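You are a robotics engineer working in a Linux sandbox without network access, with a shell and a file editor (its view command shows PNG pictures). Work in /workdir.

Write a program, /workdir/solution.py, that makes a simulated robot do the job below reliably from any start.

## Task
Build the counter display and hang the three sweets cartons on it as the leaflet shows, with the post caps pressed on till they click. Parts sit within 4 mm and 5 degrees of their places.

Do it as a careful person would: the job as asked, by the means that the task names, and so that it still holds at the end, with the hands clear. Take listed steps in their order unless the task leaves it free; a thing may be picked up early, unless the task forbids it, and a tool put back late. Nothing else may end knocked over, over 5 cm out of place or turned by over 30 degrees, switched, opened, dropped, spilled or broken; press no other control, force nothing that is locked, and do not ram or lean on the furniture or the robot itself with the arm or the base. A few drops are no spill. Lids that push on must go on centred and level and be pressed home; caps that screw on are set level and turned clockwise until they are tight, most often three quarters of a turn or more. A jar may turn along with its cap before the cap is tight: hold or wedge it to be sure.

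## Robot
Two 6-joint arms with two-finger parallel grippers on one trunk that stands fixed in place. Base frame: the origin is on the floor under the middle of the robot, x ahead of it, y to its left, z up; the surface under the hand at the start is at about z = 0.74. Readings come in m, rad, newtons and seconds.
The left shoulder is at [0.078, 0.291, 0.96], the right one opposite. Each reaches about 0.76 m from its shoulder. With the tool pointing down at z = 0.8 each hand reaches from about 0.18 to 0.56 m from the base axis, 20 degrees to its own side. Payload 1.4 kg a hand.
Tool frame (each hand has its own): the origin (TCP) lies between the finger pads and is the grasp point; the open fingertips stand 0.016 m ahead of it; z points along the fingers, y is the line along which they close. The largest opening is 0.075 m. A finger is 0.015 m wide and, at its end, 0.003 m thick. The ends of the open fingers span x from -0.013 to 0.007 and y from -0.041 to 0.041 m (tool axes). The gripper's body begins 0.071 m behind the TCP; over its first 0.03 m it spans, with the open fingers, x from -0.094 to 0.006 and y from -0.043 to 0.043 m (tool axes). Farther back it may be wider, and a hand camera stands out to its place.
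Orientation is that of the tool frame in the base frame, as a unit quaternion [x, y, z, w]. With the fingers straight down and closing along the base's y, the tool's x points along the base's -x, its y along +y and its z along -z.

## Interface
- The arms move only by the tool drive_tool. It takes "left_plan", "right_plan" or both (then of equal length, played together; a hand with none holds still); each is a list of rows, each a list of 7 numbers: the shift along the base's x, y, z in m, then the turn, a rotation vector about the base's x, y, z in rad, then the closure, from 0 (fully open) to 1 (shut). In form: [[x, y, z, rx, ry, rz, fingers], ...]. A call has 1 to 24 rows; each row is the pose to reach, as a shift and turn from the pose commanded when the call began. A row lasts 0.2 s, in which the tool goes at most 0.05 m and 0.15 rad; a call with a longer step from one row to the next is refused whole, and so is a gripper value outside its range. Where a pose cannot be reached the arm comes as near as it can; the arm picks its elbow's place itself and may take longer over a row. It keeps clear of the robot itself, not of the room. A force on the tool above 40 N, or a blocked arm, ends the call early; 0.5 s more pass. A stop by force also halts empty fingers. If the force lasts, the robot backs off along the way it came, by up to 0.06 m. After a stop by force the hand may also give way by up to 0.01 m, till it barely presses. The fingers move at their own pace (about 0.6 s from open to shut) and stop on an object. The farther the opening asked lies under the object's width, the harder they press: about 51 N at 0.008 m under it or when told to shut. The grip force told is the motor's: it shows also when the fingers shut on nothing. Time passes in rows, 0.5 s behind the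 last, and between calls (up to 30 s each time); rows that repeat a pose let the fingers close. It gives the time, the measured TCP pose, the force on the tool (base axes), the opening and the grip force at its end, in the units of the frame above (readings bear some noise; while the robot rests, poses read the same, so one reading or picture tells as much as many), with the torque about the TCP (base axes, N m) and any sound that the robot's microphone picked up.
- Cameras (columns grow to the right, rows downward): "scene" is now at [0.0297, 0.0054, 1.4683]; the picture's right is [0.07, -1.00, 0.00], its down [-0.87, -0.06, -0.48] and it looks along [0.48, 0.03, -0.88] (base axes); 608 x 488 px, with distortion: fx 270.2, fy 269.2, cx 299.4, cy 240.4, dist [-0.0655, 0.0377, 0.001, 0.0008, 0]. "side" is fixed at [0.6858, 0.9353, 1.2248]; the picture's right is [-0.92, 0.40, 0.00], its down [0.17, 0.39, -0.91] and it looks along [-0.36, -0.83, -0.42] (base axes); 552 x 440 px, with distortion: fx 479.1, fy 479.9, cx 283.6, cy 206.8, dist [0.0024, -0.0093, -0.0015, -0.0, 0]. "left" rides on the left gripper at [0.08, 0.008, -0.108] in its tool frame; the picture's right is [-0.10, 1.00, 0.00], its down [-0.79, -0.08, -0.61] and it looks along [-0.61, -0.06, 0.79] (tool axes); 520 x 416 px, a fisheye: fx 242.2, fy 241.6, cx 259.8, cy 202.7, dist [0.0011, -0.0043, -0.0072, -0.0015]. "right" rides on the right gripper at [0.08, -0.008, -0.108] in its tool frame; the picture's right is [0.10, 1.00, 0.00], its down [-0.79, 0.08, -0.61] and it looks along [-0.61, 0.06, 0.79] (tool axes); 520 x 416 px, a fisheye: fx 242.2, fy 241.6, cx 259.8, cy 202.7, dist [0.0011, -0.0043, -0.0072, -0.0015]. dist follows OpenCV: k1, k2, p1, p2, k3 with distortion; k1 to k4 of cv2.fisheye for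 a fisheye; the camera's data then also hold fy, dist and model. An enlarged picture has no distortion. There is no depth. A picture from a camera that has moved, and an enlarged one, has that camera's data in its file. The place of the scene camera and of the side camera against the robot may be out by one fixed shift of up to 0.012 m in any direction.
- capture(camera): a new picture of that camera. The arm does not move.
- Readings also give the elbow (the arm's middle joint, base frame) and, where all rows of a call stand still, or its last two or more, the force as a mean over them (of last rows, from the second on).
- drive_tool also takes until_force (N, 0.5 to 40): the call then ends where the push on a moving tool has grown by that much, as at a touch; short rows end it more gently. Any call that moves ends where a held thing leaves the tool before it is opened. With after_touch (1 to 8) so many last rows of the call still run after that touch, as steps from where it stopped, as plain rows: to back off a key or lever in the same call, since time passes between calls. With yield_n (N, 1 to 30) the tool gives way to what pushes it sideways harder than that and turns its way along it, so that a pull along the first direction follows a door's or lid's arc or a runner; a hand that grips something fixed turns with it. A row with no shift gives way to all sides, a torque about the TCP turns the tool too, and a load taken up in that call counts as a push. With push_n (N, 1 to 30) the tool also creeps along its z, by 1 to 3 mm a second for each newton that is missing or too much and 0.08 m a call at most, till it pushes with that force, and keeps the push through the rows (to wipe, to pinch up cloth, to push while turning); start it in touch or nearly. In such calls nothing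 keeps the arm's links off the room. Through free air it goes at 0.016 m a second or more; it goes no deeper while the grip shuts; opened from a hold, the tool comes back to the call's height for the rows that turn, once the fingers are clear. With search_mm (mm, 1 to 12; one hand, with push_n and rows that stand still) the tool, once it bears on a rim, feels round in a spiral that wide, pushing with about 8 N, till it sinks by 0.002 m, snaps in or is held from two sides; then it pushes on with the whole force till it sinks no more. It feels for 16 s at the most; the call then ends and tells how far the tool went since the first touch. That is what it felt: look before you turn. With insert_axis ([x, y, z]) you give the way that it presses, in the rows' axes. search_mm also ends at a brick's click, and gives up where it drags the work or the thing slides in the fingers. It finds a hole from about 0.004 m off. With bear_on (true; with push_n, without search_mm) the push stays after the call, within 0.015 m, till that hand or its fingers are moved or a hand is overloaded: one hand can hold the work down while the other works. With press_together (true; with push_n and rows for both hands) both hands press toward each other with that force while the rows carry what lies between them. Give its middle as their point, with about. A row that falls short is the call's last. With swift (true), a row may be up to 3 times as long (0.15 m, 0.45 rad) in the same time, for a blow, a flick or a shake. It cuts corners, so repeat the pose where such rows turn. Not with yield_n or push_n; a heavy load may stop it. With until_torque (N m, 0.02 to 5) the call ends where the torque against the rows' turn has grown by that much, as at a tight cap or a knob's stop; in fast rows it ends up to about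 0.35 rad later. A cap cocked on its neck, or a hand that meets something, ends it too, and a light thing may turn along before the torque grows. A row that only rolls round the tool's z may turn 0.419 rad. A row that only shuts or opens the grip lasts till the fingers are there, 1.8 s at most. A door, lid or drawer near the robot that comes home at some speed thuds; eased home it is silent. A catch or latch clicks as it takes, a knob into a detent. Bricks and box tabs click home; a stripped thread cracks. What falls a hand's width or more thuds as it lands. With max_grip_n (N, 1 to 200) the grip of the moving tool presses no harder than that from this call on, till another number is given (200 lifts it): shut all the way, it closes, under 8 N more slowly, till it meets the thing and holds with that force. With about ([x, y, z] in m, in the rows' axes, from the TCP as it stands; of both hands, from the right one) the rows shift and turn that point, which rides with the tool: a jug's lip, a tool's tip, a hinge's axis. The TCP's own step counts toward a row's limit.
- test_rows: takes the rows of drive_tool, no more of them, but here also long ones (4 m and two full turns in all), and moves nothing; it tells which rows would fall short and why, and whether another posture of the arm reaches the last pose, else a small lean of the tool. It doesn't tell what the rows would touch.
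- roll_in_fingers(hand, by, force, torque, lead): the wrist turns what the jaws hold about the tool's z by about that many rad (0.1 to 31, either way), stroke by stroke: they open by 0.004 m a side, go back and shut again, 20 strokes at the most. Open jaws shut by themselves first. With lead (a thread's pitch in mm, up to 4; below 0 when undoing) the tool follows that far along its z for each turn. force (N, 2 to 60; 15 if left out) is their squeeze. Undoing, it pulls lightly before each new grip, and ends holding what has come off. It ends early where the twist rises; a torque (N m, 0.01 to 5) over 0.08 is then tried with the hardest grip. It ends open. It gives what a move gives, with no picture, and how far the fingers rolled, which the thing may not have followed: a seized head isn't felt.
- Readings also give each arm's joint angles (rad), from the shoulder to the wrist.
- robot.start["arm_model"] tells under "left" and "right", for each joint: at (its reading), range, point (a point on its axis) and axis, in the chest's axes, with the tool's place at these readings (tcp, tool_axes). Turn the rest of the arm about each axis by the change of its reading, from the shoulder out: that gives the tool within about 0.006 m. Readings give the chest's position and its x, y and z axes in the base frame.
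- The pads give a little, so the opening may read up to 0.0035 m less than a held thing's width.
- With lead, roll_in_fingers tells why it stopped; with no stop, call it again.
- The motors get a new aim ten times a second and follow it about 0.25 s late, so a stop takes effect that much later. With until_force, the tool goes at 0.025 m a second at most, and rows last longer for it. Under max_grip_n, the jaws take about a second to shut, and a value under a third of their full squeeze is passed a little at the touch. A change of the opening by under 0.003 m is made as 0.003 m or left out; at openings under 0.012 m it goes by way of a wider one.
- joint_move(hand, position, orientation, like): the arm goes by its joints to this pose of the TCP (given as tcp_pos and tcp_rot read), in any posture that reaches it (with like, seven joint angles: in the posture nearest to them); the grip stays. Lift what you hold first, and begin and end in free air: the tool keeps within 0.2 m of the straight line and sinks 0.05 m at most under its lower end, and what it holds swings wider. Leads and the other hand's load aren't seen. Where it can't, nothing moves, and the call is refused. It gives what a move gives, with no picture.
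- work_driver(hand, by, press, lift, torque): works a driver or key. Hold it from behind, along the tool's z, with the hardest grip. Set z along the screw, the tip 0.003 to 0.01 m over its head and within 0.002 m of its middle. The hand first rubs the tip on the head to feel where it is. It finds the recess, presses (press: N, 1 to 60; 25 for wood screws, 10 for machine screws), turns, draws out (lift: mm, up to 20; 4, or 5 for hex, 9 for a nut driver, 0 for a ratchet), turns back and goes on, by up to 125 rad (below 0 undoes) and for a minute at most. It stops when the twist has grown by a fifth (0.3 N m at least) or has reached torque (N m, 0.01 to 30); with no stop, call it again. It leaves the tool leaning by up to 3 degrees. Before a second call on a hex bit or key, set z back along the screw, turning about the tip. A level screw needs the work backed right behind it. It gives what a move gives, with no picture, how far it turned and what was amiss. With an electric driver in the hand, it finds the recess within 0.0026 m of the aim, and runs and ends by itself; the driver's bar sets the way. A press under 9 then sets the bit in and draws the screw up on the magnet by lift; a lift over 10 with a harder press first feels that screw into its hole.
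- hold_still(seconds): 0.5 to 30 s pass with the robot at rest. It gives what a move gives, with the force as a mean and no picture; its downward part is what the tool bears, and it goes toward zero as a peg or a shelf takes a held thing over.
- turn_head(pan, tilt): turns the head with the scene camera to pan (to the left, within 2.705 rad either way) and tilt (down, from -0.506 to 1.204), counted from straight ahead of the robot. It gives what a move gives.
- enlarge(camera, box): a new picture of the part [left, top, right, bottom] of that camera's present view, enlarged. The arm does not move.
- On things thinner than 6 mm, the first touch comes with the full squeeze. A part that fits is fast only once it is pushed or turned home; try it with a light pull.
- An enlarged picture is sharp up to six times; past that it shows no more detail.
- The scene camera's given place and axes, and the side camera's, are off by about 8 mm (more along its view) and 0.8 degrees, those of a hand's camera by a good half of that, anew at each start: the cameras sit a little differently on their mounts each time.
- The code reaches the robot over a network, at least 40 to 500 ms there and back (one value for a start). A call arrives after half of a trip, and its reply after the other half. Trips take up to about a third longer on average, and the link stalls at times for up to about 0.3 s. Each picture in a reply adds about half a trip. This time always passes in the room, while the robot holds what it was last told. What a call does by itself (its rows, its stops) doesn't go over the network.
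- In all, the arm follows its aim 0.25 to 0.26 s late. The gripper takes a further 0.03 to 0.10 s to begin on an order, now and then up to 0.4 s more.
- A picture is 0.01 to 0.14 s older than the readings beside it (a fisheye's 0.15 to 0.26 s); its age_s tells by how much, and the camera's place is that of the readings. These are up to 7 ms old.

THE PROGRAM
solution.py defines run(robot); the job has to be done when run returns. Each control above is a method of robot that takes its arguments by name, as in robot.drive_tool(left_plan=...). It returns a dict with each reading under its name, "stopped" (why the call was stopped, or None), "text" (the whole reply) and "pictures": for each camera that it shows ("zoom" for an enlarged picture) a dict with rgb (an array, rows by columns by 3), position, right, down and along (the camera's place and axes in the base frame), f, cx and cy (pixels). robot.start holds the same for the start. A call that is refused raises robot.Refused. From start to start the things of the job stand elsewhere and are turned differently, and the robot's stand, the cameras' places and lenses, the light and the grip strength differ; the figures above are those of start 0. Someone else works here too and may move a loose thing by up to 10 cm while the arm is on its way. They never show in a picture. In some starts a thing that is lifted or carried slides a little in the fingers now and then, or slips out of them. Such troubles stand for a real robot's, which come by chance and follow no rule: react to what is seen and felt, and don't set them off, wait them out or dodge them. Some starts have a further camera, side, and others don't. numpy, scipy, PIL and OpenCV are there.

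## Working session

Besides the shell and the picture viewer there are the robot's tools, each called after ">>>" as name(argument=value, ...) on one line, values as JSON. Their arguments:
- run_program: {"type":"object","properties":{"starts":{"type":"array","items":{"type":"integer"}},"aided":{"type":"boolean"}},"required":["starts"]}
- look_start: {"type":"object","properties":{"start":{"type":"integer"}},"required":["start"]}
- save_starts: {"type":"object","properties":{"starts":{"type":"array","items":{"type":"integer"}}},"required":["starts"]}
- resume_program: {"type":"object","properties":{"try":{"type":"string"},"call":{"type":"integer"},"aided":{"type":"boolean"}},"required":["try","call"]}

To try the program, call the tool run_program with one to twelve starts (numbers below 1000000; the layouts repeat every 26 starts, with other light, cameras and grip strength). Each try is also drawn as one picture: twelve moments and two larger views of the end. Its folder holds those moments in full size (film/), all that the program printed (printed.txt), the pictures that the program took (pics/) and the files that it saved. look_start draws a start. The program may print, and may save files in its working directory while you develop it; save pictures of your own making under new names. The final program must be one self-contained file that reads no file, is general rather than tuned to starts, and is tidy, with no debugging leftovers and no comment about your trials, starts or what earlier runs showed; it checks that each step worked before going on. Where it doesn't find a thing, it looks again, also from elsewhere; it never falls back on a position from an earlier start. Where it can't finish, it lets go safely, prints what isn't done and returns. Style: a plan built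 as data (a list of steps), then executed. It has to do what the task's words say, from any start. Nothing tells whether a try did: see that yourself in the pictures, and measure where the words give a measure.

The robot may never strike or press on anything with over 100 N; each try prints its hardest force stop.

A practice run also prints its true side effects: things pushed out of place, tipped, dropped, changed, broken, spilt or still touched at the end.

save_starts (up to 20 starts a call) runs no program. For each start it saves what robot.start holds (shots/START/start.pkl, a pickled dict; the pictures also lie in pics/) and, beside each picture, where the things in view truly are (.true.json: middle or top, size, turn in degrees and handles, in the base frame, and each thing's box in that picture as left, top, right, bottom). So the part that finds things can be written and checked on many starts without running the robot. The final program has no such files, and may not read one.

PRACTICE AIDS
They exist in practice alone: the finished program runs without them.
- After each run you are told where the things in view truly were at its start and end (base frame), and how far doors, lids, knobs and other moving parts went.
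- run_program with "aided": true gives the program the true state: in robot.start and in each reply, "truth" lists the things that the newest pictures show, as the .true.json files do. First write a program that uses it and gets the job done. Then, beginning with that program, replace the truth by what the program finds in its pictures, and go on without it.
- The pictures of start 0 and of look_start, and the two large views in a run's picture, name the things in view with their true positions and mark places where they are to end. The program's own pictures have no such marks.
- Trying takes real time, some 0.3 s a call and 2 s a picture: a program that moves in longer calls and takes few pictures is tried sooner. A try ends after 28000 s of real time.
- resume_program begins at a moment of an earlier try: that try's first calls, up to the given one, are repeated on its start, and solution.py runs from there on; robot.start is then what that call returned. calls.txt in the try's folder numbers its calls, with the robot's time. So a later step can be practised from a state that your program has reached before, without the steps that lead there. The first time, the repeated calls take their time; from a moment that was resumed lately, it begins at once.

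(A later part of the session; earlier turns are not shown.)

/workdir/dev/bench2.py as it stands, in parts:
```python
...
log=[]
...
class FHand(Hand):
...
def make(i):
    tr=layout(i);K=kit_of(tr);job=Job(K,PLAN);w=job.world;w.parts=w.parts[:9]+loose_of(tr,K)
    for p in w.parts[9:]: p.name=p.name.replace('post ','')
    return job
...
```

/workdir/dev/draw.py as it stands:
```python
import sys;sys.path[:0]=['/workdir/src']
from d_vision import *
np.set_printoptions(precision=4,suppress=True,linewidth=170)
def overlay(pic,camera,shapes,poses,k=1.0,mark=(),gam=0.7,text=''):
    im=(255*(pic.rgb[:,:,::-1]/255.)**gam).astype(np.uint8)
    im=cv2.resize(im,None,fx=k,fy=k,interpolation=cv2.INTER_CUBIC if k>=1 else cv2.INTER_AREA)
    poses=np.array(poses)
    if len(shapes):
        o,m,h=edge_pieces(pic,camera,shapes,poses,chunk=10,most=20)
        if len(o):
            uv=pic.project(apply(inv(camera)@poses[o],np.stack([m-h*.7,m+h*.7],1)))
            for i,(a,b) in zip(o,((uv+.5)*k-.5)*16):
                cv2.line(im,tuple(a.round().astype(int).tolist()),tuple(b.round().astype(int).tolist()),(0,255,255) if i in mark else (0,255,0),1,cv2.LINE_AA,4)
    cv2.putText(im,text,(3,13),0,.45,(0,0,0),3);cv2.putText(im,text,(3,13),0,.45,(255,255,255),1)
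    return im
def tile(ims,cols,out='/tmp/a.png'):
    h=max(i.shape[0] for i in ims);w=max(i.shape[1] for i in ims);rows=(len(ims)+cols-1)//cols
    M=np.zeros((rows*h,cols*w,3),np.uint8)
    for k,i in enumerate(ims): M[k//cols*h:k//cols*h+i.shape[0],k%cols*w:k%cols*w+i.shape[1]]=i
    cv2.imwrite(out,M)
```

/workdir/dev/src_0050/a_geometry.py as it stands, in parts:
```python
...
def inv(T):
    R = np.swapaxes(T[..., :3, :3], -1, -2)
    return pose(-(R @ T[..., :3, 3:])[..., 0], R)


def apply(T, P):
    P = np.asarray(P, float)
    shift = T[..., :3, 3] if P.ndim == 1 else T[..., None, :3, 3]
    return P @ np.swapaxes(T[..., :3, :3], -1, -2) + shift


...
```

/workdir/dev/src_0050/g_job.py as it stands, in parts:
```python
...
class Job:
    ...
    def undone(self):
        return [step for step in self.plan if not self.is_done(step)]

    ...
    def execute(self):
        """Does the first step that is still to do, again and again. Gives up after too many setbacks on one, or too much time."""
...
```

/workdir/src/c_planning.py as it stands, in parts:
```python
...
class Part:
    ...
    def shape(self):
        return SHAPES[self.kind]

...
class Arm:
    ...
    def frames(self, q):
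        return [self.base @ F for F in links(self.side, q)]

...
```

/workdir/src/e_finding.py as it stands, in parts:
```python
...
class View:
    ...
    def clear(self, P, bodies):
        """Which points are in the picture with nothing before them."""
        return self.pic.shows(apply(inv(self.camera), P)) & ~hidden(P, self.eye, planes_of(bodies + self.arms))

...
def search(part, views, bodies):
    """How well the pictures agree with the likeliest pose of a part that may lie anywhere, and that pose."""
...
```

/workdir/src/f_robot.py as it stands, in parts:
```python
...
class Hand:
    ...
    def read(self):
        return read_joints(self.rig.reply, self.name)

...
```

```bash
cd /workdir && cat dev/bench2.py; cat dev/main_drop.py | head -70; grep -n -E "TABLE|MAT|BEAM|beam" src/b_shapes.py src/a_geometry.py | cut -c1-200; sed -n 389,396p src/c_planning.py
```

```text
# whole job logic with a perfect fake robot
from bench1 import loose_of,layout,kit_of
import sys,time
from g_job import *
import g_job,f_robot,tracing
log=[]
class Quiet:
    def __getattr__(s,k): return lambda *a,**kw:None
    def say(s,*a):
        if a[0] in('behind','blocker','TROUBLE'): log.append('<%s>'%' '.join(map(str,a)).replace('\n',' ')[-160:])
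    def leg(s,h,part,leg):
        if leg is not None and h.holder(part) and (not leg.final or leg.cost>4): log.append('%s:%s>%s(%.0f)'%(part.name.split()[0],HANDS[leg.grasp.hand][0],leg.seat.name,leg.cost))
g_job.print=lambda *a:None
g_job.TRACE=f_robot.TRACE=Quiet()
class FCal:
    def __init__(s,arm): s.arm=arm;s.mount=np.eye(4)
    def true_joints(s,r): return r
    def read_joints(s,r): return r
    def tool(s,r): return s.arm.frames(r)[-1]
class FHand(Hand):
    read=None
    def __init__(s,rig,i):
        s.rig,s.index,s.name,s.arm=rig,i,HANDS[i],rig.world.arms[i];s.calibration=FCal(s.arm);s.local=np.eye(4);s.read=s.aim=PARKED;s.closure=0;s.part=s.grasp=None;s.w=None;s.shown=False
    def reading(s,w): return s.w if s.closure==1 else (1-s.closure)*OPEN
    def drive(s,postures,**o):
        s.read=s.aim=postures[-1];s.rig.rows+=len(postures)+2.5*(1+len(postures)//24)
        if s.part: s.part.pose=s.tool@inv(s.grasp.tool)
    def press(s,T,f): s.rig.clicks+=1
    def fingers(s,c,**o): s.closure=c
    def take(s,part,g): s.w=float(g.width);return Hand.take(s,part,g)
class FRig:
    def __init__(s,K):
        s.world=World(K);s.world.parts=[Part(n,k,SEATS[t].pose,SEATS[t],c) for n,k,c,t in PACKED];s.hands=[FHand(s,0),FHand(s,1)];s.clicks=0;s.reply={"time_s":0};s.rows=0;s.head=inv(K)@at(30,5,1468)
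    def follow_kit(s): pass
    def look(s,h,doubts=(),spots=(),unsure=()): s.rows+=8;return {p:1 for p in doubts},[]
g_job.Rig=FRig
for m in ('survey','glance','recognise','seek_in_hand','tell_way_round'): setattr(Eyes,m,lambda *a,**k:None)
Job.inspect=lambda s:[h.park() for h in s.hands]
_find=Wayfinder.find
def find(s):
    t=time.time();r=_find(s)
    if s.room<.0199 or time.time()-t>4: log.append('<path %.0fs room %.0f n%s>'%(time.time()-t,s.room*1e3,r is not None and len(r)))
    return r
Wayfinder.find=find
def make(i):
    tr=layout(i);K=kit_of(tr);job=Job(K,PLAN);w=job.world;w.parts=w.parts[:9]+loose_of(tr,K)
    for p in w.parts[9:]: p.name=p.name.replace('post ','')
    return job
if __name__=='__main__':
    for i in map(int,sys.argv[1:]):
        log.clear();t=time.time();job=make(i);job.execute();K=job.world.kit
        print(i,'(%.3f %.2f)'%tuple(K[:2,3]),'%.0fs rows %.0fs'%(time.time()-t,job.rig.rows*.2),*log,'UNDONE %s'%job.undone()[0].goal if job.undone() else '',flush=True)
import sys; sys.path[:0]=['/workdir/src','/workdir/dev']
from g_job import *
import g_job
_run=g_job.run
def run(robot):
    rng=np.random.default_rng(int(abs(sum(robot.start['left_joint angles'])*1e4+robot.start['pictures']['scene']['rgb'].sum())))
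    n,*kinds=open('/workdir/dev/drops.txt').read().split()
    todo=list(rng.choice(kinds,int(n),replace=False));TRACE.say('WILL DROP',*todo);drive=Hand.drive
    def dropping(s,postures,**o):
        if s.part and s.part.kind in todo and len(postures)>5 and not o and rng.random()<.5:
            todo.remove(s.part.kind);k=rng.integers(1,len(postures));drive(s,postures[:k]);TRACE.say('DROP',s.part.name,(s.part.middle*1e3).round())
            s.fingers(1-opening(s.grasp.width)/OPEN);s.fingers(1);postures=postures[k:]
        return drive(s,postures,**o)
    Hand.drive=dropping
    _run(robot)
src/b_shapes.py:178:TABLE_Z, MAT_Z = -9, 749
src/b_shapes.py:185:MAT_X, MAT_Y = (-210, 150), span(450)
src/b_shapes.py:187:TABLE_X, TABLE_Y = (-255, 470), (-630, 560)
src/b_shapes.py:188:MAT = Shape(box(MAT_X, MAT_Y, (TABLE_Z + 0.5, 0)), spacing=1000)
src/b_shapes.py:194:TABLE = Shape(solid(box((-250, 600), (-600, 1500), (-60, TABLE_Z))), spacing=2000)
src/b_shapes.py:195:ROOM = Shape(solid(prism(rect((165, 420), (40, 520), TABLE_Z), rect((260, 420), (40, 520), 270))),
src/b_shapes.py:196:             solid(box((170, 500), (480, 1200), (TABLE_Z, 150))), solid(box((-40, 170), (540, 1200), (TABLE_Z, 10))),
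    def furniture(self):
        return [(shape, np.eye(4)) for shape in (TABLE, MAT, STANDS, ROOM)] + [(TRUNK, inv(self.kit))]

    def standing(self, without=()):
        """All bodies but the table and the mat."""
        return self.bodies(without)[2:]

    def bodies(self, without=()):
```

```bash
cd /workdir && grep -n -B14 -m1 "slipped" runs/035_start359/trace.txt | cut -c1-230; grep -n -A28 "def drove" dev/tracing.py | cut -c1-220 | head -50
```

```text
495-[519 836/1357] sits red carton [-0.8 -0.2 -0.5 -0.2  0.   0.3]
496-[519 836/1357] STATE 13 call 519
497-[520 836/1360] leg yellow carton 2.9 right at [-13.0, 0.0, 50.0] z [0.77, 0.0, -0.64] w52 -> peg 1 [-12.0, 0.0, 76.0]
498-[522 846/1368]       miss r 37 [-0.8, -1.1, -0.8] [-0.3, -0.0, -0.0] dq [-0.2, -0.07, 0.18, -0.23, 0.26, -0.18]
499-[525 846/1372] look103 r m0.45/325 cam[-1.1 1.5 -0.1 0.2 0.1 -0.4]
500-[525 846/1375] found yellow carton [-172.0, -292.0, 49.0] ERR[-0.3, 0.2, 0.7] yaw0 tilt 0/0 v0.79 m0.64(t0) v0.79 m0.64(t0) v0.78 m0.64(t0)
501-[526 854/1380]    drive right 7 {'until_force': 12} F [-0.1, -1.0, 0.6] w 0.0651 0.1 
502-[526 854/1380]       miss r 7 [0.6, -0.4, 1.0] [-0.1, 0.5, 0.1] dq [0.27, -0.03, -0.51, 0.59, 0.32, 0.34]
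503-[527 856/1383]    drive right 1 {'max_grip_n': 12.0} F [0.0, -0.3, 0.1] w 0.051 13.0 
504-[528 857/1386]       miss r 4 [0.9, -1.1, 1.2] [0.2, 0.1, -0.1] dq [-0.1, 0.19, -0.54, 0.55, -0.06, -0.02]
505-[531 857/1391] look105 r m0.60/415 cam[-0.3 0.9 -0.5 0.1 -0.0 -0.2] | carton q0.69 d[0.8 -0.3 -0.1 -0.4 0.2 -0.1] ERR[-0.7, 0.2, 1.1] yaw-0 tilt 0/0
506-[531 857/1392] leg yellow carton 2.9 right at [-13.0, 0.0, 50.0] z [0.77, 0.0, -0.64] w52 -> peg 1 [-12.0, 0.0, 76.0]
507-[532 860/1395]    drive right 24 {} F [0.4, 0.5, 1.6] w 0.0397 0.0 stopped in row 5 (right hand): the held thing left the tool; the commanded pose is now the measured one
508-[532 860/1395]       miss r 26 [-91.7, -264.0, -31.8] [-4.8, 26.1, 54.0] dq [-60.61, -7.61, 5.67, 40.68, -57.26, -100.27]
509:[533 862/1397] TROUBLE the yellow carton slipped out of the right hand 
24:    def drove(s,hand,postures,options):
25-        s.last=step_between(hand.arm.frames(postures[-1])[-1],hand.arm.frames(hand.joints)[-1])
26-        s.say('      miss',hand.name[0],len(postures),(s.last[:3]*1000).round(1).tolist(),(s.last[3:]/DEG).round(1).tolist(),'dq',((hand.joints-postures[-1])/DEG).round(2).tolist())
27-    def err(s,part):
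28-        if s.K is None or part.pose is None: return ''
29-        c=apply(part.pose,part.shape.centre+([0,0,0] if part.kind!='foot' else [0,0,-.0016]))
30-        ts=[t for t in s.truth if NAMES[part.kind] in t['name'] and 'tilt' in t]
31-        if not ts: return ''
32-        t=min(ts,key=lambda t:norm(apply(inv(s.K),t['centre'])-c))
33-        yaw=(np.arctan2(part.pose[1,1],part.pose[0,1])/DEG-t['yaw']+90)%180-90
34-        return 'ERR%s yaw%.0f tilt %.0f/%d'%((1000*(c-apply(inv(s.K),t['centre']))).round(1).tolist(),yaw,np.arccos(part.pose[2,2].clip(-1,1))/DEG,t['tilt'])
35-    def look(s,rig,hand,pics,cameras,shapes,poses,found,fit,doubts,quality):
36-        s.k+=1;sd=np.sqrt(np.diag(np.linalg.inv(fit.information)))
37-        u=np.array([1e3]*3+[57.3]*3);f=lambda v:'['+' '.join('%.1f'%a for a in v*u)+']'
38-        out='look%03d %s m%.2f/%d cam%s'%(s.k,hand.name[0],fit.match.mean() if len(fit.match) else 0,len(fit.match),f(fit.x[:6]))
39-        for k,p in enumerate(doubts): out+=' | %s q%.2f d%s %s'%(p.kind,quality[p],f(fit.x[12+6*k:18+6*k]),s.err(p))
40-        s.say(out);os.makedirs('looks',exist_ok=True)
41-        tile([overlay(p,c,shapes,found,1,range(len(doubts)),text='%d'%s.k) for p,c in zip(pics,cameras)],len(pics),'looks/%03d.jpg'%s.k)
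42-        light=[]
43-        for p in pics: q=copy.copy(p);q.smooth=None;light.append(q)
44-        pickle.dump(dict(pics=light,cameras=cameras,poses=poses,found=found,kinds=[p.kind for p in doubts],doubts=list(doubts.values()),hand=hand.index,read=hand.read,tool=hand.tool,width=hand.reading('width'),
45-            world=[(p.kind,p.pose,p.seat and p.seat.name,p.colour) for p in rig.world.parts],truth=s.truth,K=s.K,mat=rig.mat,mount=hand.calibration.mount,joints=[h.joints for h in rig.hands],bases=[h.arm.base for h in
46-    def found(s,job,part,score=None,views=()):
47-        import e_finding
48-        s.say('found',part.name,None if part.pose is None else (1000*apply(part.pose,part.shape.centre)).round().tolist(),s.err(part),' '.join('v%.2f m%.2f(t%.0f)'%(d[2],d[1],np.arccos(d[4][2,2].clip(-1,1))/DEG) for d
49-        best=sorted(e_finding.DEBUG,key=lambda d:-d[0]*d[1])[:1]
50-        for d in best:
51-            os.makedirs('looks',exist_ok=True);s.k+=1
52-            tile([overlay(v.pic,v.camera,[part.shape],[d[4]],1,[0],text='%d'%s.k) for v in d[5]],len(d[5]),'looks/%03d.jpg'%s.k)
```

```bash
cd /workdir && cat > dev/bench4.py <<'E'
# how exposed are the carried parts? (share of carry time from which a fall would likely leave the table)
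from bench2 import *
import bench2
from scipy.special import erfc
rec=[]
_drive=FHand.drive
def drive(s,postures,**o):
    if s.part:
        P=apply(s.arm.frames(np.array(postures))[-1]@inv(s.grasp.tool),s.part.shape.centre)
        for p in P: rec.append((s.part.kind,len(postures),*p))
    return _drive(s,postures,**o)
FHand.drive=drive
def risk(P):
    sg=.015+.22*P[:,2].clip(0)
    return .5*erfc((P[:,0]+.25)/sg/2**.5)
if __name__=='__main__':
    import pickle
    for i in map(int,sys.argv[2:]):
        log.clear();rec.clear();t=time.time();job=make(i);job.execute();K=job.world.kit
        P=np.array([r[2:] for r in rec]);k=np.array([r[0] for r in rec]);r=risk(P)
        print(i,'%.3f %3.0fs rows %.0fs'%(K[0,3],time.time()-t,job.rig.rows*.2),'risk %.3f sum %.0f'%(r.mean(),r.sum()),*['%s %.2f'%(n,r[k==n].mean()) for n in dict.fromkeys(k)],'UNDONE' if job.undone() else '',*[l for l in log if l[0]=='<' and 'behind' not in l],flush=True)
        pickle.dump(list(rec),open(f'/tmp/b4_{sys.argv[1]}_{i}.pkl','wb'))
E
nproc; cd dev; export OMP_NUM_THREADS=1; (for g in "0 1 2 3" "4 5 6 7" "8 9 10 11" "22 14 16 25"; do timeout 500 python3 bench4.py old $g 2>&1 | cut -c1-230 | head -8 & done; wait)
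```

```text
2
22 0.415  16s rows 466s risk 0.007 sum 4 post 0.00 plain 0.00 notched 0.00 hook 0.01 sign 0.00 cap 0.03 carton 0.00  <path 1s room 18 n4>
14 0.415  25s rows 572s risk 0.002 sum 2 cap 0.00 post 0.00 plain 0.00 notched 0.00 hook 0.00 sign 0.00 carton 0.00  <path 1s room 19 n4>
16 0.415  20s rows 551s risk 0.001 sum 1 post 0.00 plain 0.00 notched 0.00 hook 0.00 sign 0.00 cap 0.00 carton 0.00  <path 1s room 10 n5>
25 0.515  17s rows 550s risk 0.003 sum 2 post 0.00 plain 0.00 notched 0.00 hook 0.00 sign 0.00 cap 0.01 carton 0.00 
0 0.415  23s rows 525s risk 0.002 sum 2 cap 0.01 post 0.00 plain 0.01 notched 0.00 hook 0.00 sign 0.00 carton 0.00 
1 0.465  17s rows 462s risk 0.003 sum 2 post 0.00 plain 0.00 notched 0.00 hook 0.00 sign 0.01 cap 0.00 carton 0.00  <path 0s room 19 n5>
2 0.515  21s rows 531s risk 0.004 sum 2 post 0.00 plain 0.00 notched 0.00 hook 0.00 sign 0.00 cap 0.01 carton 0.00 
3 0.515  19s rows 513s risk 0.004 sum 2 post 0.00 plain 0.00 notched 0.00 hook 0.00 sign 0.00 cap 0.00 carton 0.01 
4 0.415  17s rows 462s risk 0.006 sum 3 post 0.00 plain 0.00 notched 0.00 hook 0.00 sign 0.00 cap 0.03 carton 0.00  <path 1s room 11 n4>
5 0.415  19s rows 534s risk 0.005 sum 4 post 0.00 plain 0.00 notched 0.00 hook 0.00 sign 0.00 cap 0.02 carton 0.00  <path 1s room 12 n5> <path 1s room 13 n4>
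6 0.415  21s rows 552s risk 0.008 sum 6 cap 0.02 post 0.00 plain 0.00 notched 0.00 hook 0.00 sign 0.00 carton 0.01  <path 1s room 19 n5>
7 0.415  24s rows 534s risk 0.003 sum 2 post 0.00 plain 0.00 notched 0.00 hook 0.00 sign 0.00 cap 0.01 carton 0.00  <path 0s room 19 n4> <path 0s room 12 n3>
8 0.515  18s rows 528s risk 0.011 sum 7 post 0.00 plain 0.00 notched 0.00 hook 0.00 sign 0.01 cap 0.04 carton 0.00 
9 0.515  22s rows 528s risk 0.003 sum 2 cap 0.01 post 0.00 plain 0.00 notched 0.00 hook 0.00 sign 0.00 carton 0.00  <path 1s room 12 n5>
10 0.465  30s rows 528s risk 0.007 sum 5 post 0.00 carton 0.00 plain 0.02 notched 0.00 hook 0.00 sign 0.01 cap 0.02  <path 0s room 19 n4>
11 0.415  14s rows 475s risk 0.004 sum 3 post 0.00 plain 0.00 notched 0.00 hook 0.01 sign 0.00 cap 0.01 carton 0.00  <path 0s room 18 n5> <path 0s room 16 n5>
```

```bash
cd /workdir && python3 - <<'E'
import glob,re
for f in sorted(glob.glob('runs/0[123]*/trace.txt')):
    L=open(f).read().split('\n')
    for i,l in enumerate(L):
        if 'slipped out' in l and 'TROUBLE' in l:
            if any('DROP' in x and 'WILL' not in x for x in L[max(0,i-12):i]): continue
            name=re.search(r'the (.*) slipped',l).group(1)
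            g=[j for j in range(i) if 'max_grip_n' in L[j]][-1]
            t=lambda x:int(re.match(r'\[\d+ (\d+)',x).group(1))
            before=[x for x in L[:g] if 'found '+name+' [' in x]
            after=[x for x in L[i:] if 'found '+name+' [' in x]
            p=lambda x:re.search(r'\[[-\d., ]+\]',x[x.index('found'):]).group(0)
            row=[re.search(r'stopped in row (\d+)',x) for x in L[g:i]]; row=[r.group(1) for r in row if r]
            print(f.split('/')[1],name,'t+%d'%(t(l)-t(L[g])),'row',row,'from',p(before[-1]) if before and name.split()[-1] in('cap','carton') else '-','to',p(after[0]) if after else None)
E
```

```text
014_start39 plain pegboard t+37 row ['4', '3'] from - to [25.0, 1.0, 80.0]
015_start66 plain pegboard t+1 row ['5'] from - to [-32.0, 318.0, 38.0]
017_start107 plain pegboard t+4 row ['8'] from - to [-47.0, 218.0, 20.0]
017_start107 cap t+9 row ['5'] from [149.0, -207.0, 8.0] to [180.0, -198.0, 6.0]
019_start144 hook t+7 row ['11'] from - to [122.0, -277.0, 24.0]
019_start149 hook t+5 row ['11'] from - to None
022_start164 hook t+4 row ['7'] from - to [-41.0, -290.0, 33.0]
022_start164 cap t+14 row ['5'] from [-144.0, -155.0, 8.0] to [-118.0, -356.0, 8.0]
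024_start224 post t+186 row ['3', '2', '2', '3', '3', '3', '3', '3', '3', '3', '2', '2', '3', '4', '7'] from - to None
025_start260 hook t+2 row ['7'] from - to [-28.0, -289.0, 30.0]
025_start269 plain pegboard t+1 row ['5'] from - to [-30.0, 318.0, 35.0]
025_start269 cap t+7 row ['13', '13'] from [-162.0, 419.0, 13.0] to [-67.0, 163.0, 17.0]
025_start269 red carton t+10 row ['12', '12'] from [-15.0, -442.0, 48.0] to [-84.0, -309.0, 17.0]
025_start275 pink carton t+12 row ['22', '22'] from [-98.0, -287.0, 48.0] to [-140.0, -135.0, 17.0]
026_start287 plain pegboard t+13 row ['9'] from - to [-34.0, 68.0, 13.0]
026_start287 yellow carton t+7 row ['10'] from [-114.0, -166.0, 48.0] to [-107.0, -20.0, 48.0]
026_start292 sign t+9 row ['19'] from - to [20.0, 189.0, 3.0]
026_start295 cap t+8 row ['16'] from [110.0, 45.0, 8.0] to [-73.0, 71.0, 16.0]
028_start299 plain pegboard t+57 row ['5', '20'] from - to [80.0, -155.0, 23.0]
028_start299 hook t+7 row ['11'] from - to [-218.0, -105.0, 7.0]
028_start299 cap t+15 row ['6'] from [-55.0, -371.0, 8.0] to [-95.0, -33.0, 8.0]
028_start299 red carton t+15 row ['13'] from [-141.0, -388.0, 49.0] to [-102.0, 68.0, 48.0]
028_start302 notched pegboard t+10 row ['12'] from - to [-93.0, -373.0, 51.0]
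028_start303 red carton t+9 row ['24'] from [64.0, -409.0, 48.0] to [-156.0, 32.0, 15.0]
028_start303 red carton t+13 row ['13'] from [-87.0, -376.0, 17.0] to [-30.0, 227.0, 23.0]
028_start309 hook t+13 row ['22'] from - to [-270.0, -16.0, 21.0]
031_start302 notched pegboard t+3 row ['1'] from - to [-27.0, -56.0, 18.0]
032_start315 sign t+10 row ['15'] from - to [-103.0, -50.0, 3.0]
032_start319 cap t+84 row ['12'] from [-167.0, 74.0, 13.0] to [-16.0, 34.0, 17.0]
032_start319 cap t+18 row ['18'] from [64.0, -276.0, 8.0] to [37.0, -384.0, 8.0]
032_start319 cap t+8 row ['19'] from [37.0, -385.0, 8.0] to [-13.0, -179.0, 8.0]
032_start322 hook t+9 row ['24'] from - to [-78.0, -231.0, 33.0]
032_start322 sign t+6 row ['6'] from - to [-107.0, 273.0, 42.0]
033_start328 plain pegboard t+4 row ['6'] from - to [-28.0, 307.0, 32.0]
033_start328 notched pegboard t+7 row ['9'] from - to [109.0, 121.0, 43.0]
033_start328 notched pegboard t+6 row ['5'] from - to [117.0, 51.0, 42.0]
033_start329 hook t+7 row ['7'] from - to [-33.0, -205.0, 33.0]
033_start329 hook t+16 row ['14'] from - to [26.0, -41.0, 42.0]
033_start332 red carton t+32 row ['12', '12'] from [-186.0, -125.0, 48.0] to [-269.0, 56.0, 39.0]
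033_start333 cap t+13 row ['5'] from [-115.0, 81.0, 8.0] to [-2.0, 143.0, 17.0]
033_start333 red carton t+6 row ['8'] from [-135.0, 119.0, 48.0] to [-115.0, 94.0, 48.0]
033_start335 hook t+67 row ['8'] from - to [-92.0, -91.0, 9.0]
033_start335 cap t+69 row ['17'] from [-157.0, -14.0, 8.0] to [-19.0, 191.0, 8.0]
033_start335 yellow carton t+4 row ['4'] from [-148.0, -124.0, 18.0] to [-147.0, -124.0, 17.0]
034_start336 red carton t+10 row ['24'] from [-141.0, 32.0, 17.0] to [-97.0, 78.0, 53.0]
034_start336 yellow carton t+10 row ['17'] from [-85.0, -249.0, 48.0] to [-38.0, -181.0, 21.0]
034_start337 cap t+13 row ['11'] from [-156.0, 272.0, 8.0] to [-137.0, 30.0, 8.0]
034_start337 yellow carton t+8 row ['16'] from [-166.0, -470.0, 45.0] to [-65.0, -166.0, 22.0]
034_start338 plain pegboard t+9 row ['22'] from - to [-85.0, -109.0, 9.0]
034_start338 hook t+6 row ['6'] from - to [-37.0, 16.0, 17.0]
034_start338 hook t+11 row ['15'] from - to [-151.0, -59.0, 33.0]
034_start338 hook t+24 row ['4'] from - to [-45.0, -230.0, 7.0]
034_start338 cap t+8 row ['16'] from [106.0, 187.0, 8.0] to [-39.0, 109.0, 17.0]
034_start339 post t+8 row ['8'] from - to [-28.0, -48.0, 20.0]
034_start339 notched pegboard t+3 row ['4'] from - to [60.0, 316.0, 43.0]
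034_start339 notched pegboard t+3 row ['6'] from - to [98.0, 307.0, 22.0]
034_start341 notched pegboard t+3 row ['5'] from - to [60.0, 316.0, 43.0]
034_start341 notched pegboard t+7 row ['16'] from - to [92.0, 1.0, 10.0]
034_start342 hook t+8 row ['21'] from - to [-105.0, -55.0, 11.0]
034_start343 hook t+6 row ['7'] from - to [-38.0, -222.0, 30.0]
034_start345 cap t+8 row ['14'] from [-96.0, -176.0, 8.0] to [41.0, -193.0, 8.0]
034_start346 hook t+19 row ['10'] from - to [-79.0, -86.0, 30.0]
035_start351 plain pegboard t+3 row ['5'] from - to [-30.0, 318.0, 35.0]
035_start352 hook t+15 row ['9'] from - to [-59.0, 83.0, 39.0]
035_start352 cap t+9 row ['22'] from [-122.0, 71.0, 8.0] to [-107.0, 47.0, 8.0]
035_start357 hook t+5 row ['6'] from - to [49.0, -296.0, 7.0]
035_start357 red carton t+7 row ['7'] from [-128.0, -74.0, 17.0] to [-110.0, -61.0, 17.0]
035_start359 yellow carton t+6 row ['5'] from [-172.0, -292.0, 49.0] to None
```

```bash
cd /workdir && python3 - <<'E'
import glob,re,numpy as np
R={}
for f in sorted(glob.glob('runs/03[2345]*/trace.txt')):
    L=open(f).read().split('\n')
    for c in('red','yellow','pink'):
        fs=[l for l in L if f'found {c} carton [' in l and 'ERR' in l]
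        s=[l for l in L if f'sits {c} carton' in l]
        if not fs or not s: continue
        a=[eval(x) for x in re.findall(r'\[[-\d., ]+\]',fs[-1][fs[-1].index('found'):])[:2]]
        if a[0][2]<100: continue
        sx=float(re.findall(r'\[ *([-\d.]+)',s[-1][s[-1].index('sits'):])[0])
        R.setdefault(c,[]).append((a[0][0]-a[1][0],a[0][1]-a[1][1],sx))
for c,v in R.items():
    v=np.array(v);print(c,len(v),'true x mean %.1f sd %.1f'%(np.median(v[:,0]),v[:,0].std()),np.sort(v[:,0]).round(0).astype(int),'\n   believed off %.1f'%np.median(v[:,2]),np.sort(v[:,2]).round(0).astype(int))
E
sed -n 182,297p src/c_planning.py; sed -n 568,591p src/c_planning.py
```

```text
red 40 true x mean -12.4 sd 1.2 [-15 -15 -14 -14 -14 -14 -14 -14 -14 -13 -13 -13 -13 -13 -13 -13 -13 -13
 -13 -12 -12 -12 -12 -12 -12 -12 -12 -12 -12 -12 -12 -12 -12 -12 -12 -11
 -11 -11 -10 -10] 
   believed off -0.5 [-3 -3 -3 -2 -2 -2 -2 -2 -1 -1 -1 -1 -1 -1 -1 -1 -1 -1  0  0  0  0  0  0
  0  0  0  0  0  0  0  0  0  0  0  0  1  1  1  2]
yellow 39 true x mean -12.5 sd 1.2 [-15 -14 -14 -14 -14 -14 -13 -13 -13 -13 -13 -13 -13 -13 -13 -13 -13 -13
 -13 -12 -12 -12 -12 -12 -12 -12 -12 -12 -12 -12 -12 -12 -11 -11 -11 -11
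 -11 -10  -8] 
   believed off -0.6 [-3 -3 -2 -2 -2 -2 -2 -1 -1 -1 -1 -1 -1 -1 -1 -1 -1 -1 -1 -1 -1 -1  0  0
  0  0  0  0  0  0  0  0  0  0  0  0  0  1  2]
pink 39 true x mean -11.9 sd 1.2 [-14 -14 -14 -13 -13 -13 -13 -13 -13 -13 -13 -13 -12 -12 -12 -12 -12 -12
 -12 -12 -12 -12 -12 -12 -12 -12 -11 -11 -11 -11 -11 -11 -10 -10 -10 -10
 -10 -10  -9] 
   believed off -1.2 [-6 -3 -3 -3 -3 -2 -2 -2 -2 -2 -2 -2 -2 -1 -1 -1 -1 -1 -1 -1 -1 -1 -1 -1
 -1 -1 -1  0  0  0  0  0  0  0  0  0  0  2  2]

@dataclass
class Seat:
    """A place where a part stays by itself, with the way out of it as shifts (mm) from there."""
    name: str
    pose: np.ndarray
    way: tuple
    cost: float = 0.0
    mates: tuple = ()   # the seats of the parts that make this one
    mouth: float = 0    # how far (mm) above the seat the part first meets a rim that it has to pass

    def poses(self):
        leaning = self.pose @ HOOK_LEAN if self.way == HOOK_WAY else self.pose
        return [self.pose] + [at(*shift) @ leaning for shift in self.way]

    def stations(self, step):
        stops = self.poses()
        return np.concatenate([self.pose[None]] + [straight(a, b, step) for a, b in zip(stops, stops[1:])])


@dataclass(eq=False)
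class Part:
    name: str
    kind: str
    pose: np.ndarray
    seat: Seat = None
    colour: str = None
    clicked: bool = False
    belief: float = 0.0     # how strongly the pictures have shown that it is the way round that its pose says
    missed: tuple = ()      # the spots at which a close look did not find it
    last: np.ndarray = None     # the pose of its middle when it first got lost since it was last taken
    cramped: float = 0.0    # how far (mm) the hand may brush its neighbours to get at it

    @property
    def shape(self):
        return SHAPES[self.kind]

    @property
    def middle(self):
        return apply(self.pose, self.shape.centre)

    def lay(self, T, seat=None):
        self.pose, self.seat = T, seat or resting(T)

    def lose(self):
        self.last = self.pose @ pose(self.shape.centre) if self.last is None else self.last
        self.pose, self.seat, self.belief = None, None, 0.0


def up(*heights):
    return tuple((0, 0, z) for z in heights)


# A hook goes on with its top leaning toward the board, so that its lip is sure to pass behind.
HOOK_WAY, HOOK_LEAN = ((0, 0, 26), (-12, 0, 32)), at(0.8, 0, -17) @ turn(Y, 4.5) @ at(z=17)
PEG_WAY = ((0, 0, 7), (-12, 0, 7), (-22, 0, 12), (-42, 0, 12))
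SEAT_LIST = [
    Seat("mat", at(), ()),
    *[Seat(f"holder {i}", at(x, y, 0), up(50), mouth=30) for i, (x, y) in enumerate(HOLDERS)],
    *[Seat(f"rack {kind}", at(x, RACK_Y, 0), up(37), mouth=17) for kind, x in RACKS.items()],
    *[Seat(f"rail {i}", at(0, y, RAIL_TOP), HOOK_WAY, mouth=17) for i, y in enumerate(RAIL_Y)],
    *[Seat(f"socket {i}", at(POST_X, s * POST_Y, 10), up(50), mates=("mat",), mouth=35) for i, s in enumerate((1, -1))],
    *[Seat(f"grooves {kind}", at(POST_X, 0, z), up(POST_TOP + 12 - z), mates=("socket 0", "socket 1"), mouth=POST_TOP - z)
      for kind, z in (("plain", 45), ("notched", 115), ("sign", 200))],
    *[Seat(f"notch {i}", at(POST_X, y, 192), HOOK_WAY, mates=("grooves notched",), mouth=17) for i, y in enumerate(NOTCHES)],
    *[Seat(f"top {i}", at(POST_X, s * POST_Y, POST_TOP - 8), up(20), mates=(f"socket {i}",), mouth=8) for i, s in enumerate((1, -1))],
    *[Seat(f"peg {i}", at(POST_X - 37, y, 76), PEG_WAY, mates=(f"notch {i}",)) for i, y in enumerate(NOTCHES)],
]
SEATS = {seat.name: seat for seat in SEAT_LIST}


def resting(T, cost=0.0):
    return Seat("table", T, up(35), cost)


def dropped(shape, xy, R):
    """Poses with the shape's middle over xy, lowered until it touches the table, the mat or what is fixed on it."""
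    T = pose(np.c_[xy, np.zeros(len(xy))], R) @ pose(-shape.centre)
    P = apply(T, np.vstack([shape.corners, shape.points[::3]]))
    floor = np.full(P.shape[:2], TABLE_Z * MM)
    for hull in MAT.hulls + STANDS.hulls + FOOT.hulls:
        low, high = hull.min(0), hull.max(0)
        if (xy.min(0) - shape.radius < high[:2]).all() and (xy.max(0) + shape.radius > low[:2]).all():
            floor = np.maximum(floor, np.where(((P[..., :2] > low[:2]) & (P[..., :2] < high[:2])).all(-1), high[2], -1))
    T[:, 2, 3] += (floor - P[..., 2]).max(1)
    return T


def half_turn(axis, z=0):
    return at(z=z) @ turn(axis, 180) @ at(z=-z)


SAME = {kind: [np.eye(4), half_turn(Z)] for kind in SHAPES}
SAME["hook"] = [np.eye(4)]
TURNED_OVER = {"cap": half_turn(X, 7.6), "sign": half_turn(X, 25), "post": half_turn(X, 125)}
TELLING_SIDE = {"hook": Y, "cap": Z}
SET_DOWN = {"cap": [at(), at(z=12.5) @ turn(Y, 90) @ at(z=-7.5), at(z=14.5) @ turn(X, 90) @ at(z=-7.5)],
            "carton": [at(), at(z=17) @ turn(Y, 90) @ at(z=-40)]}
TAKES = {"foot": ("mat",), "post": ("holder", "socket"), "hook": ("rail", "notch"), "cap": ("top",), "carton": ("peg",),
         **{kind: (f"rack {kind}", f"grooves {kind}") for kind in RACKS}}
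LANE = Shape(solid(box((-250, 0), span(50), (-60, 150))), spacing=1000)


def same_pose(part, A, B, shift, angle):
    """Whether two poses put the part, or the part turned so that it looks the same, in one place."""
    centre = pose(part.shape.centre)
    steps = np.array([step_between(A @ same @ centre, B @ centre) for same in SAME[part.kind]])
    return ((norm(steps[:, :3], axis=1) < shift) & (norm(steps[:, 3:], axis=1) < angle)).any()


def variants(kind, seat):
    """The seat for each way round that the part may sit in it. A panel may be let go a little above its end."""
    drops = (0, 14, 24) if seat.name.startswith("grooves") else (0,)
    return [replace(seat, pose=at(z=d) @ seat.pose @ same, way=tuple((x, y, z - d) for x, y, z in seat.way),
                    cost=seat.cost + d / 20, mouth=seat.mouth - d) for d in drops for same in SAME[kind]]

        return best if np.isfinite(best.cost) else None

    def spare_seats(self, part, rng):
        """Free places where the part can be put down for a while."""
        if part.kind not in SET_DOWN:
            return [v for s in self.free_seats(part) if not s.name.startswith("grooves") for v in variants(part.kind, s)[:2]]
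        first, *others = SET_DOWN[part.kind]
        return self.free_spots(part, np.array([first] + [face @ same for face in others for same in SAME[part.kind]]), rng)

    def free_seats(self, part):
        """The seats for parts of this kind that are complete and hold no other part."""
        return [s for s in SEAT_LIST if s.name.startswith(TAKES[part.kind]) and self.in_seat(s.name) in (None, part)
                and len(self.mates(s)) == len(s.mates)]

    def free_spots(self, part, faces, rng, n=2500):
        """Clear places on the mat for the part, lying as one of the faces say; the first is preferred."""
        face = rng.integers(len(faces), size=n) * (rng.random(n) < 0.6)
        spots = rng.uniform([MAT_X[0] + 40, MAT_Y[0] + 30, 0], [MAT_X[1] - 40, MAT_Y[1] - 30, 0], (n, 3)) * MM
        T = pose(spots, rot(Z, rng.uniform(0, 2 * np.pi, n))) @ faces[face]
        planes = planes_of(self.bodies([part]))
        beside = planes[(planes @ np.array([0, 0, -0.02, 1])).max(1) > 0.021]
        free = gap(part.shape, T, beside) > 0.018
        return [resting(t, 0.5 * (f > 0)) for t, f in zip(T[free], face[free])]
```

```bash
cd /workdir && grep -n -E "^def |^class |    def " src/e_finding.py | cut -c1-150; awk '/^def (confirm|tint|colour_tells|verdict|fit_part)\(/{p=1} p&&/^$/{c++; if(c>1){p=0;c=0}} p&&!/^$/{c=0} p{print}' src/e_finding.py; sed -n 1,135p src/e_finding.py
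```

```text
22:def dotted(light):
24:    def disk(radius, thickness=-1):
31:def on_foot(P, margin=0.0):
35:def colour_tells(part, P):
40:def find_foot(pic):
56:def sharp_slopes(picture):
62:class View:
65:    def __init__(self, pic, camera, arms, mat):
70:    def mask(self, colour):
78:    def sample(self, image, P):
82:    def clear(self, P, bodies):
86:    def ground(self, uv, z):
90:    def floor(self, uv, foot=True):
95:    def covered(self, P, bodies, margin=1.5 * MM):
99:    def gloom(self):
101:        def distance(inside):
108:    def plain(self, uv, bodies):
116:    def grain(self, P):
120:    def colour_spots(self, part, bodies):
140:    def edge_spots(self, part, bodies):
152:        def near(centre):
162:    def aimed(self, middle, radius, n):
173:    def patch(self, part, middle, bodies):
187:def mat_colour(pic, camera, bodies):
195:def stable_turns(shape):
207:def outlines(shape, M, size):
217:def unrest(shape, xy, R, level):
222:class ColourMap:
225:    def __init__(self, shape, middle, patches):
228:    def votes(self, T):
233:    def vote(self, T):
236:    def poses(self):
259:class EdgeMap:
263:    def __init__(self, shape, middle, view, bodies, wary=True):
274:    def pixels(self, T, points):
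278:    def votes(self, T):
288:    def vote(self, T):
291:    def poses(self):
306:def fit_part(part, T, views, bodies, spread):
312:    def place(x):
319:def levelled(shape, R):
325:def best_views(views, middle, merit):
332:def tint(part, T, views, bodies):
339:def confirm(part, T, views, bodies):
351:def hollowness(T, views, bodies):
365:def lettering(T, views, bodies):
377:def likeness(a, b):
382:def slot_shift(T, views, bodies):
403:def distinct(part, poses):
412:def identify(part, middle, views, bodies):
422:    def judge(T, loose):
434:    def flat(T):
437:    def best_from(starts):
455:def on_edge(part, views, bodies):
474:def search(part, views, bodies):
476:    def likeliest(spots, count):
480:    def middles():
def colour_tells(part, P):
    """Whether a part at P stands out by its colour. Bare metal mirrors what is round it, and the foot is black."""
    return part.colour in COLOURS and not (part.colour == "black" and on_foot(P, -0.01))

def fit_part(part, T, views, bodies, spread):
    """Fits the part's edges, starting from pose T, with this spread in the kit's axes. Gives the pose and its match."""
    bodies = bodies + views[-1].arms
    shapes, poses = [part.shape] + [shape.bare() for shape, _ in bodies], [place for _, place in bodies]
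    centre = pose(apply(T, part.shape.centre))

    def place(x):
        return [v.camera for v in views], np.array([centre @ twist(x) @ inv(centre) @ T] + poses)

    fit = fit_edges([v.pic for v in views], shapes, place, np.diag(spread**2), slack=0.0005)
    return place(fit.x)[1][0], fit.quality(0)

def tint(part, T, views, bodies):
    """How much of what the views show of a part at pose T has its colour, if that is a vivid one."""
    P = apply(T, part.shape.points)
    found = [v.sample(v.mask(part.colour), P[v.clear(P, bodies)]) for v in views if part.colour in VIVID]
    return np.concatenate([[1], *found]).mean()

def confirm(part, T, views, bodies):
    """How well the pictures agree with the part being at about pose T (nan if they don't show it), and its pose there."""
    P = apply(T, part.shape.points)
    shown = {v: v.clear(P, bodies) for v in views}
    views = best_views([v for v in views if shown[v].mean() > 0.25], P.mean(0), lambda v: shown[v].sum())
    if not views:
        return np.nan, T
    T, match = fit_part(part, T, views, bodies, sigmas(2.5, 2))
    DEBUG.append((1, match, 1, 0, T, views))  # DEV
    return (match - 0.15) * ramp(tint(part, T, views, bodies), 0, 0.4), T

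from d_vision import *  # DEV


# ---------------------------------------------------------------- finding loose things

# How much a pixel has a colour, from its log ratios red/green and blue/green and its log brightness, all against the mat's.
# The foot has the hue of the blue parts, so their brightness is taken against the foot's.
COLOURS = {
    "red": lambda r, b, light: ramp(r, 0.65, 0.85) * ramp(b, -0.75, -0.55),
    "pink": lambda r, b, light: ramp(r, 0.22, 0.34) * ramp(r, 1.1, 0.85) * ramp(b, -0.08, 0.02),
    "yellow": lambda r, b, light: ramp(-b, 0.45, 0.6) * ramp(-b / r.clip(0.1), 2.05, 2.45),
    "blue": lambda r, b, light: ramp(b - r, 0.1, 0.2) * ramp(light, 0.2, 0.4),
    "black": lambda r, b, light: np.max([ramp(light, -0.3, -0.7) * ramp(np.abs(r), 0.25, 0.15) * ramp(b, -0.3, -0.15),
                                         ramp(light, -1, -1.3) * ramp(r, 0.65, 0.5),
                                         0.5 * ramp(b, 0.015, 0.035) * ramp(np.abs(r - 0.04), 0.06, 0.04)], axis=0),
    "white": lambda r, b, light: np.maximum(ramp(light, 0.2, 0.35), dotted(light)) * ramp(np.hypot(r, b), 0.2, 0.1),
}
VIVID = ("red", "yellow", "pink")
DULL = [SHAPES[kind] for kind in ("foot", "post", "plain", "notched")]


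def dotted(light):
    """The areas of a picture that are set with small dark spots, as a pegboard is."""
    def disk(radius, thickness=-1):
        return cv2.circle(np.zeros((2 * radius + 1,) * 2, np.uint8), (radius, radius), radius, 1, thickness)

    dots = np.uint8(cv2.erode(light, disk(7, 1)) - light > 0.2)
    return cv2.erode(cv2.dilate(dots, disk(24)), disk(15))


def on_foot(P, margin=0.0):
    return (np.abs(P[..., :2]) < FOOT.corners[:, :2].max(0) + margin).all(-1)


def colour_tells(part, P):
    """Whether a part at P stands out by its colour. Bare metal mirrors what is round it, and the foot is black."""
    return part.colour in COLOURS and not (part.colour == "black" and on_foot(P, -0.01))


def find_foot(pic):
    """The kit's rough pose, from the one dark rectangle of the foot's size that has lighter mat all round."""
    x, y = np.meshgrid(np.arange(150, 850, 5), np.arange(-550, 550, 5), indexing="ij")
    uv = pic.project(apply(inv(pic.told), np.stack([x, y, np.full_like(x, MAT_Z + 5)], -1) * MM)).astype(np.float32)
    light = np.log(cv2.remap(pic.smooth, uv, None, cv2.INTER_LINEAR, borderMode=cv2.BORDER_REPLICATE)[..., 1])
    found = []
    for yaw in range(-20, 21, 4):
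        u, v = rot(Z, -yaw * DEG)[:2, :2] @ np.mgrid[-150:151:5, -210:211:5].reshape(2, -1)
        beyond = np.maximum(np.abs(u) - 65, np.abs(v) - 150).reshape(61, 85)
        inner, outer = (-20 < beyond) & (beyond < 0), (0 < beyond) & (beyond < 20)
        contrast = cv2.filter2D(light, -1, outer / outer.sum() - inner / inner.sum())
        found.append((contrast.max(), x.flat[contrast.argmax()], y.flat[contrast.argmax()], yaw))
    _, x, y, yaw = max(found)
    return at(x, y, MAT_Z) @ turn(Z, yaw)


def sharp_slopes(picture):
    """How the colours change across and down a picture, without the soft slopes of shadows."""
    fine = picture - cv2.GaussianBlur(picture, (0, 0), 3)
    return [cv2.Sobel(fine, -1, *order) / 4 for order in ((1, 0), (0, 1))]


class View:
    """A picture with its camera's true pose, the arms' bodies at that time, and its colours against the mat's."""

    def __init__(self, pic, camera, arms, mat):
        self.pic, self.camera, self.eye, self.arms = pic, camera, camera[:3, 3], arms
        level = np.log(cv2.GaussianBlur(pic.rgb.astype(np.float32), (0, 0), 0.9) * 100 / mat + 3) - np.log(103)
        self.colours = level[..., 0] - level[..., 1], level[..., 2] - level[..., 1], level[..., 1].copy()

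    def mask(self, colour):
        red, blue, light = self.colours
        if colour == "blue":
            P = np.mgrid[-55:56:10, -140:141:10, 10:11].reshape(3, -1).T * MM
            P = P[self.clear(P, [])]
            light = light - (np.percentile(self.sample(light, P), 35) if len(P) > 30 else -1)
        return COLOURS[colour](red, blue, light).astype(np.float32)

    def sample(self, image, P):
        u, v = self.pic.project(apply(inv(self.camera), P)).round().clip(0, self.pic.size - 1).astype(int).T
        return image[v, u]

    def clear(self, P, bodies):
        """Which points are in the picture with nothing before them."""
        return self.pic.shows(apply(inv(self.camera), P)) & ~hidden(P, self.eye, planes_of(bodies + self.arms))

    def ground(self, uv, z):
        rays = self.pic.rays(uv) @ self.camera[:3, :3].T
        return self.eye + rays * (z - self.eye[2]) / np.minimum(rays[:, 2:], -0.05)

    def floor(self, uv, foot=True):
        """Where the rays of pixels come just above the mat, or above the foot if that counts as floor."""
        high = self.ground(uv, 0.014)
        return np.where(foot & on_foot(high, -3 * MM)[:, None], high, self.ground(uv, 0.003))

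    def covered(self, P, bodies, margin=1.5 * MM):
        return hidden(P, self.eye, planes_of(bodies), -margin) | hidden(P, self.eye, planes_of(self.arms), -8 * MM)

    def gloom(self):
        """Which pixels lie in dark areas that are too broad for a cap, such as the robot's trunk or the ground."""
        def distance(inside):
            return cv2.distanceTransform(inside.astype(np.uint8), cv2.DIST_L2, 5) * pixel

        uv = (np.mgrid[:24, :24].T.reshape(-1, 2) + 0.5) * self.pic.size / 24
        pixel = cv2.resize(self.grain(self.ground(uv, 0)).reshape(24, 24).astype(np.float32) / 2, self.pic.size.tolist())
        return distance(distance(self.mask("black") > 0.6) < 21 * MM) < 23 * MM

    def plain(self, uv, bodies):
        """Which pixels look at floor on or by the mat where no known body, nor the mat's border, makes edges."""
        P, low, high = self.floor(uv), *np.array([MAT_X, MAT_Y]).T * MM
        beyond = np.maximum(low - P[:, :2], P[:, :2] - high).max(1)
        plain = (beyond < 0.06) & (np.abs(beyond + 4 * MM) > 12 * MM) & self.pic.shows(apply(inv(self.camera), P))
        plain[plain] = ~self.covered(P[plain], bodies, 3 * MM)
        return plain

    def grain(self, P):
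        """The width of two pixels at these points."""
        return 2 * norm(P - self.eye, axis=1) / self.pic.focal[0]

    def colour_spots(self, part, bodies):
        """The patches of the part's colour that no known body explains: how well their size fits, and their middles."""
        mask = ((self.mask(part.colour) > 0.6) & ~(self.gloom if part.colour == "black" else np.False_))[::2, ::2]
        if not mask.any():
            return []
        P = self.floor(np.argwhere(mask)[:, ::-1] * 2, part.colour != "black")
        rim = 5 * MM if part.colour == "black" else 0       # leaves out the strips of shadow
        low, high = np.array([TABLE_X, TABLE_Y]).T * MM
        keep = ((P[:, :2] > low) & (P[:, :2] < high)).all(1) & self.pic.shows(apply(inv(self.camera), P))
        keep &= cv2.distanceTransform(mask.astype(np.uint8), cv2.DIST_L2, 3)[mask] * self.grain(P) > rim
        keep[keep] = ~self.covered(P[keep], bodies)
        mask[mask] = keep
        _, _, stats, middles = cv2.connectedComponentsWithStats(cv2.morphologyEx(mask.astype(np.uint8), cv2.MORPH_OPEN, np.ones((2, 2))))
        if len(middles) < 2:
            return []
        size = np.sort(np.ptp(part.shape.corners, axis=0))
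```

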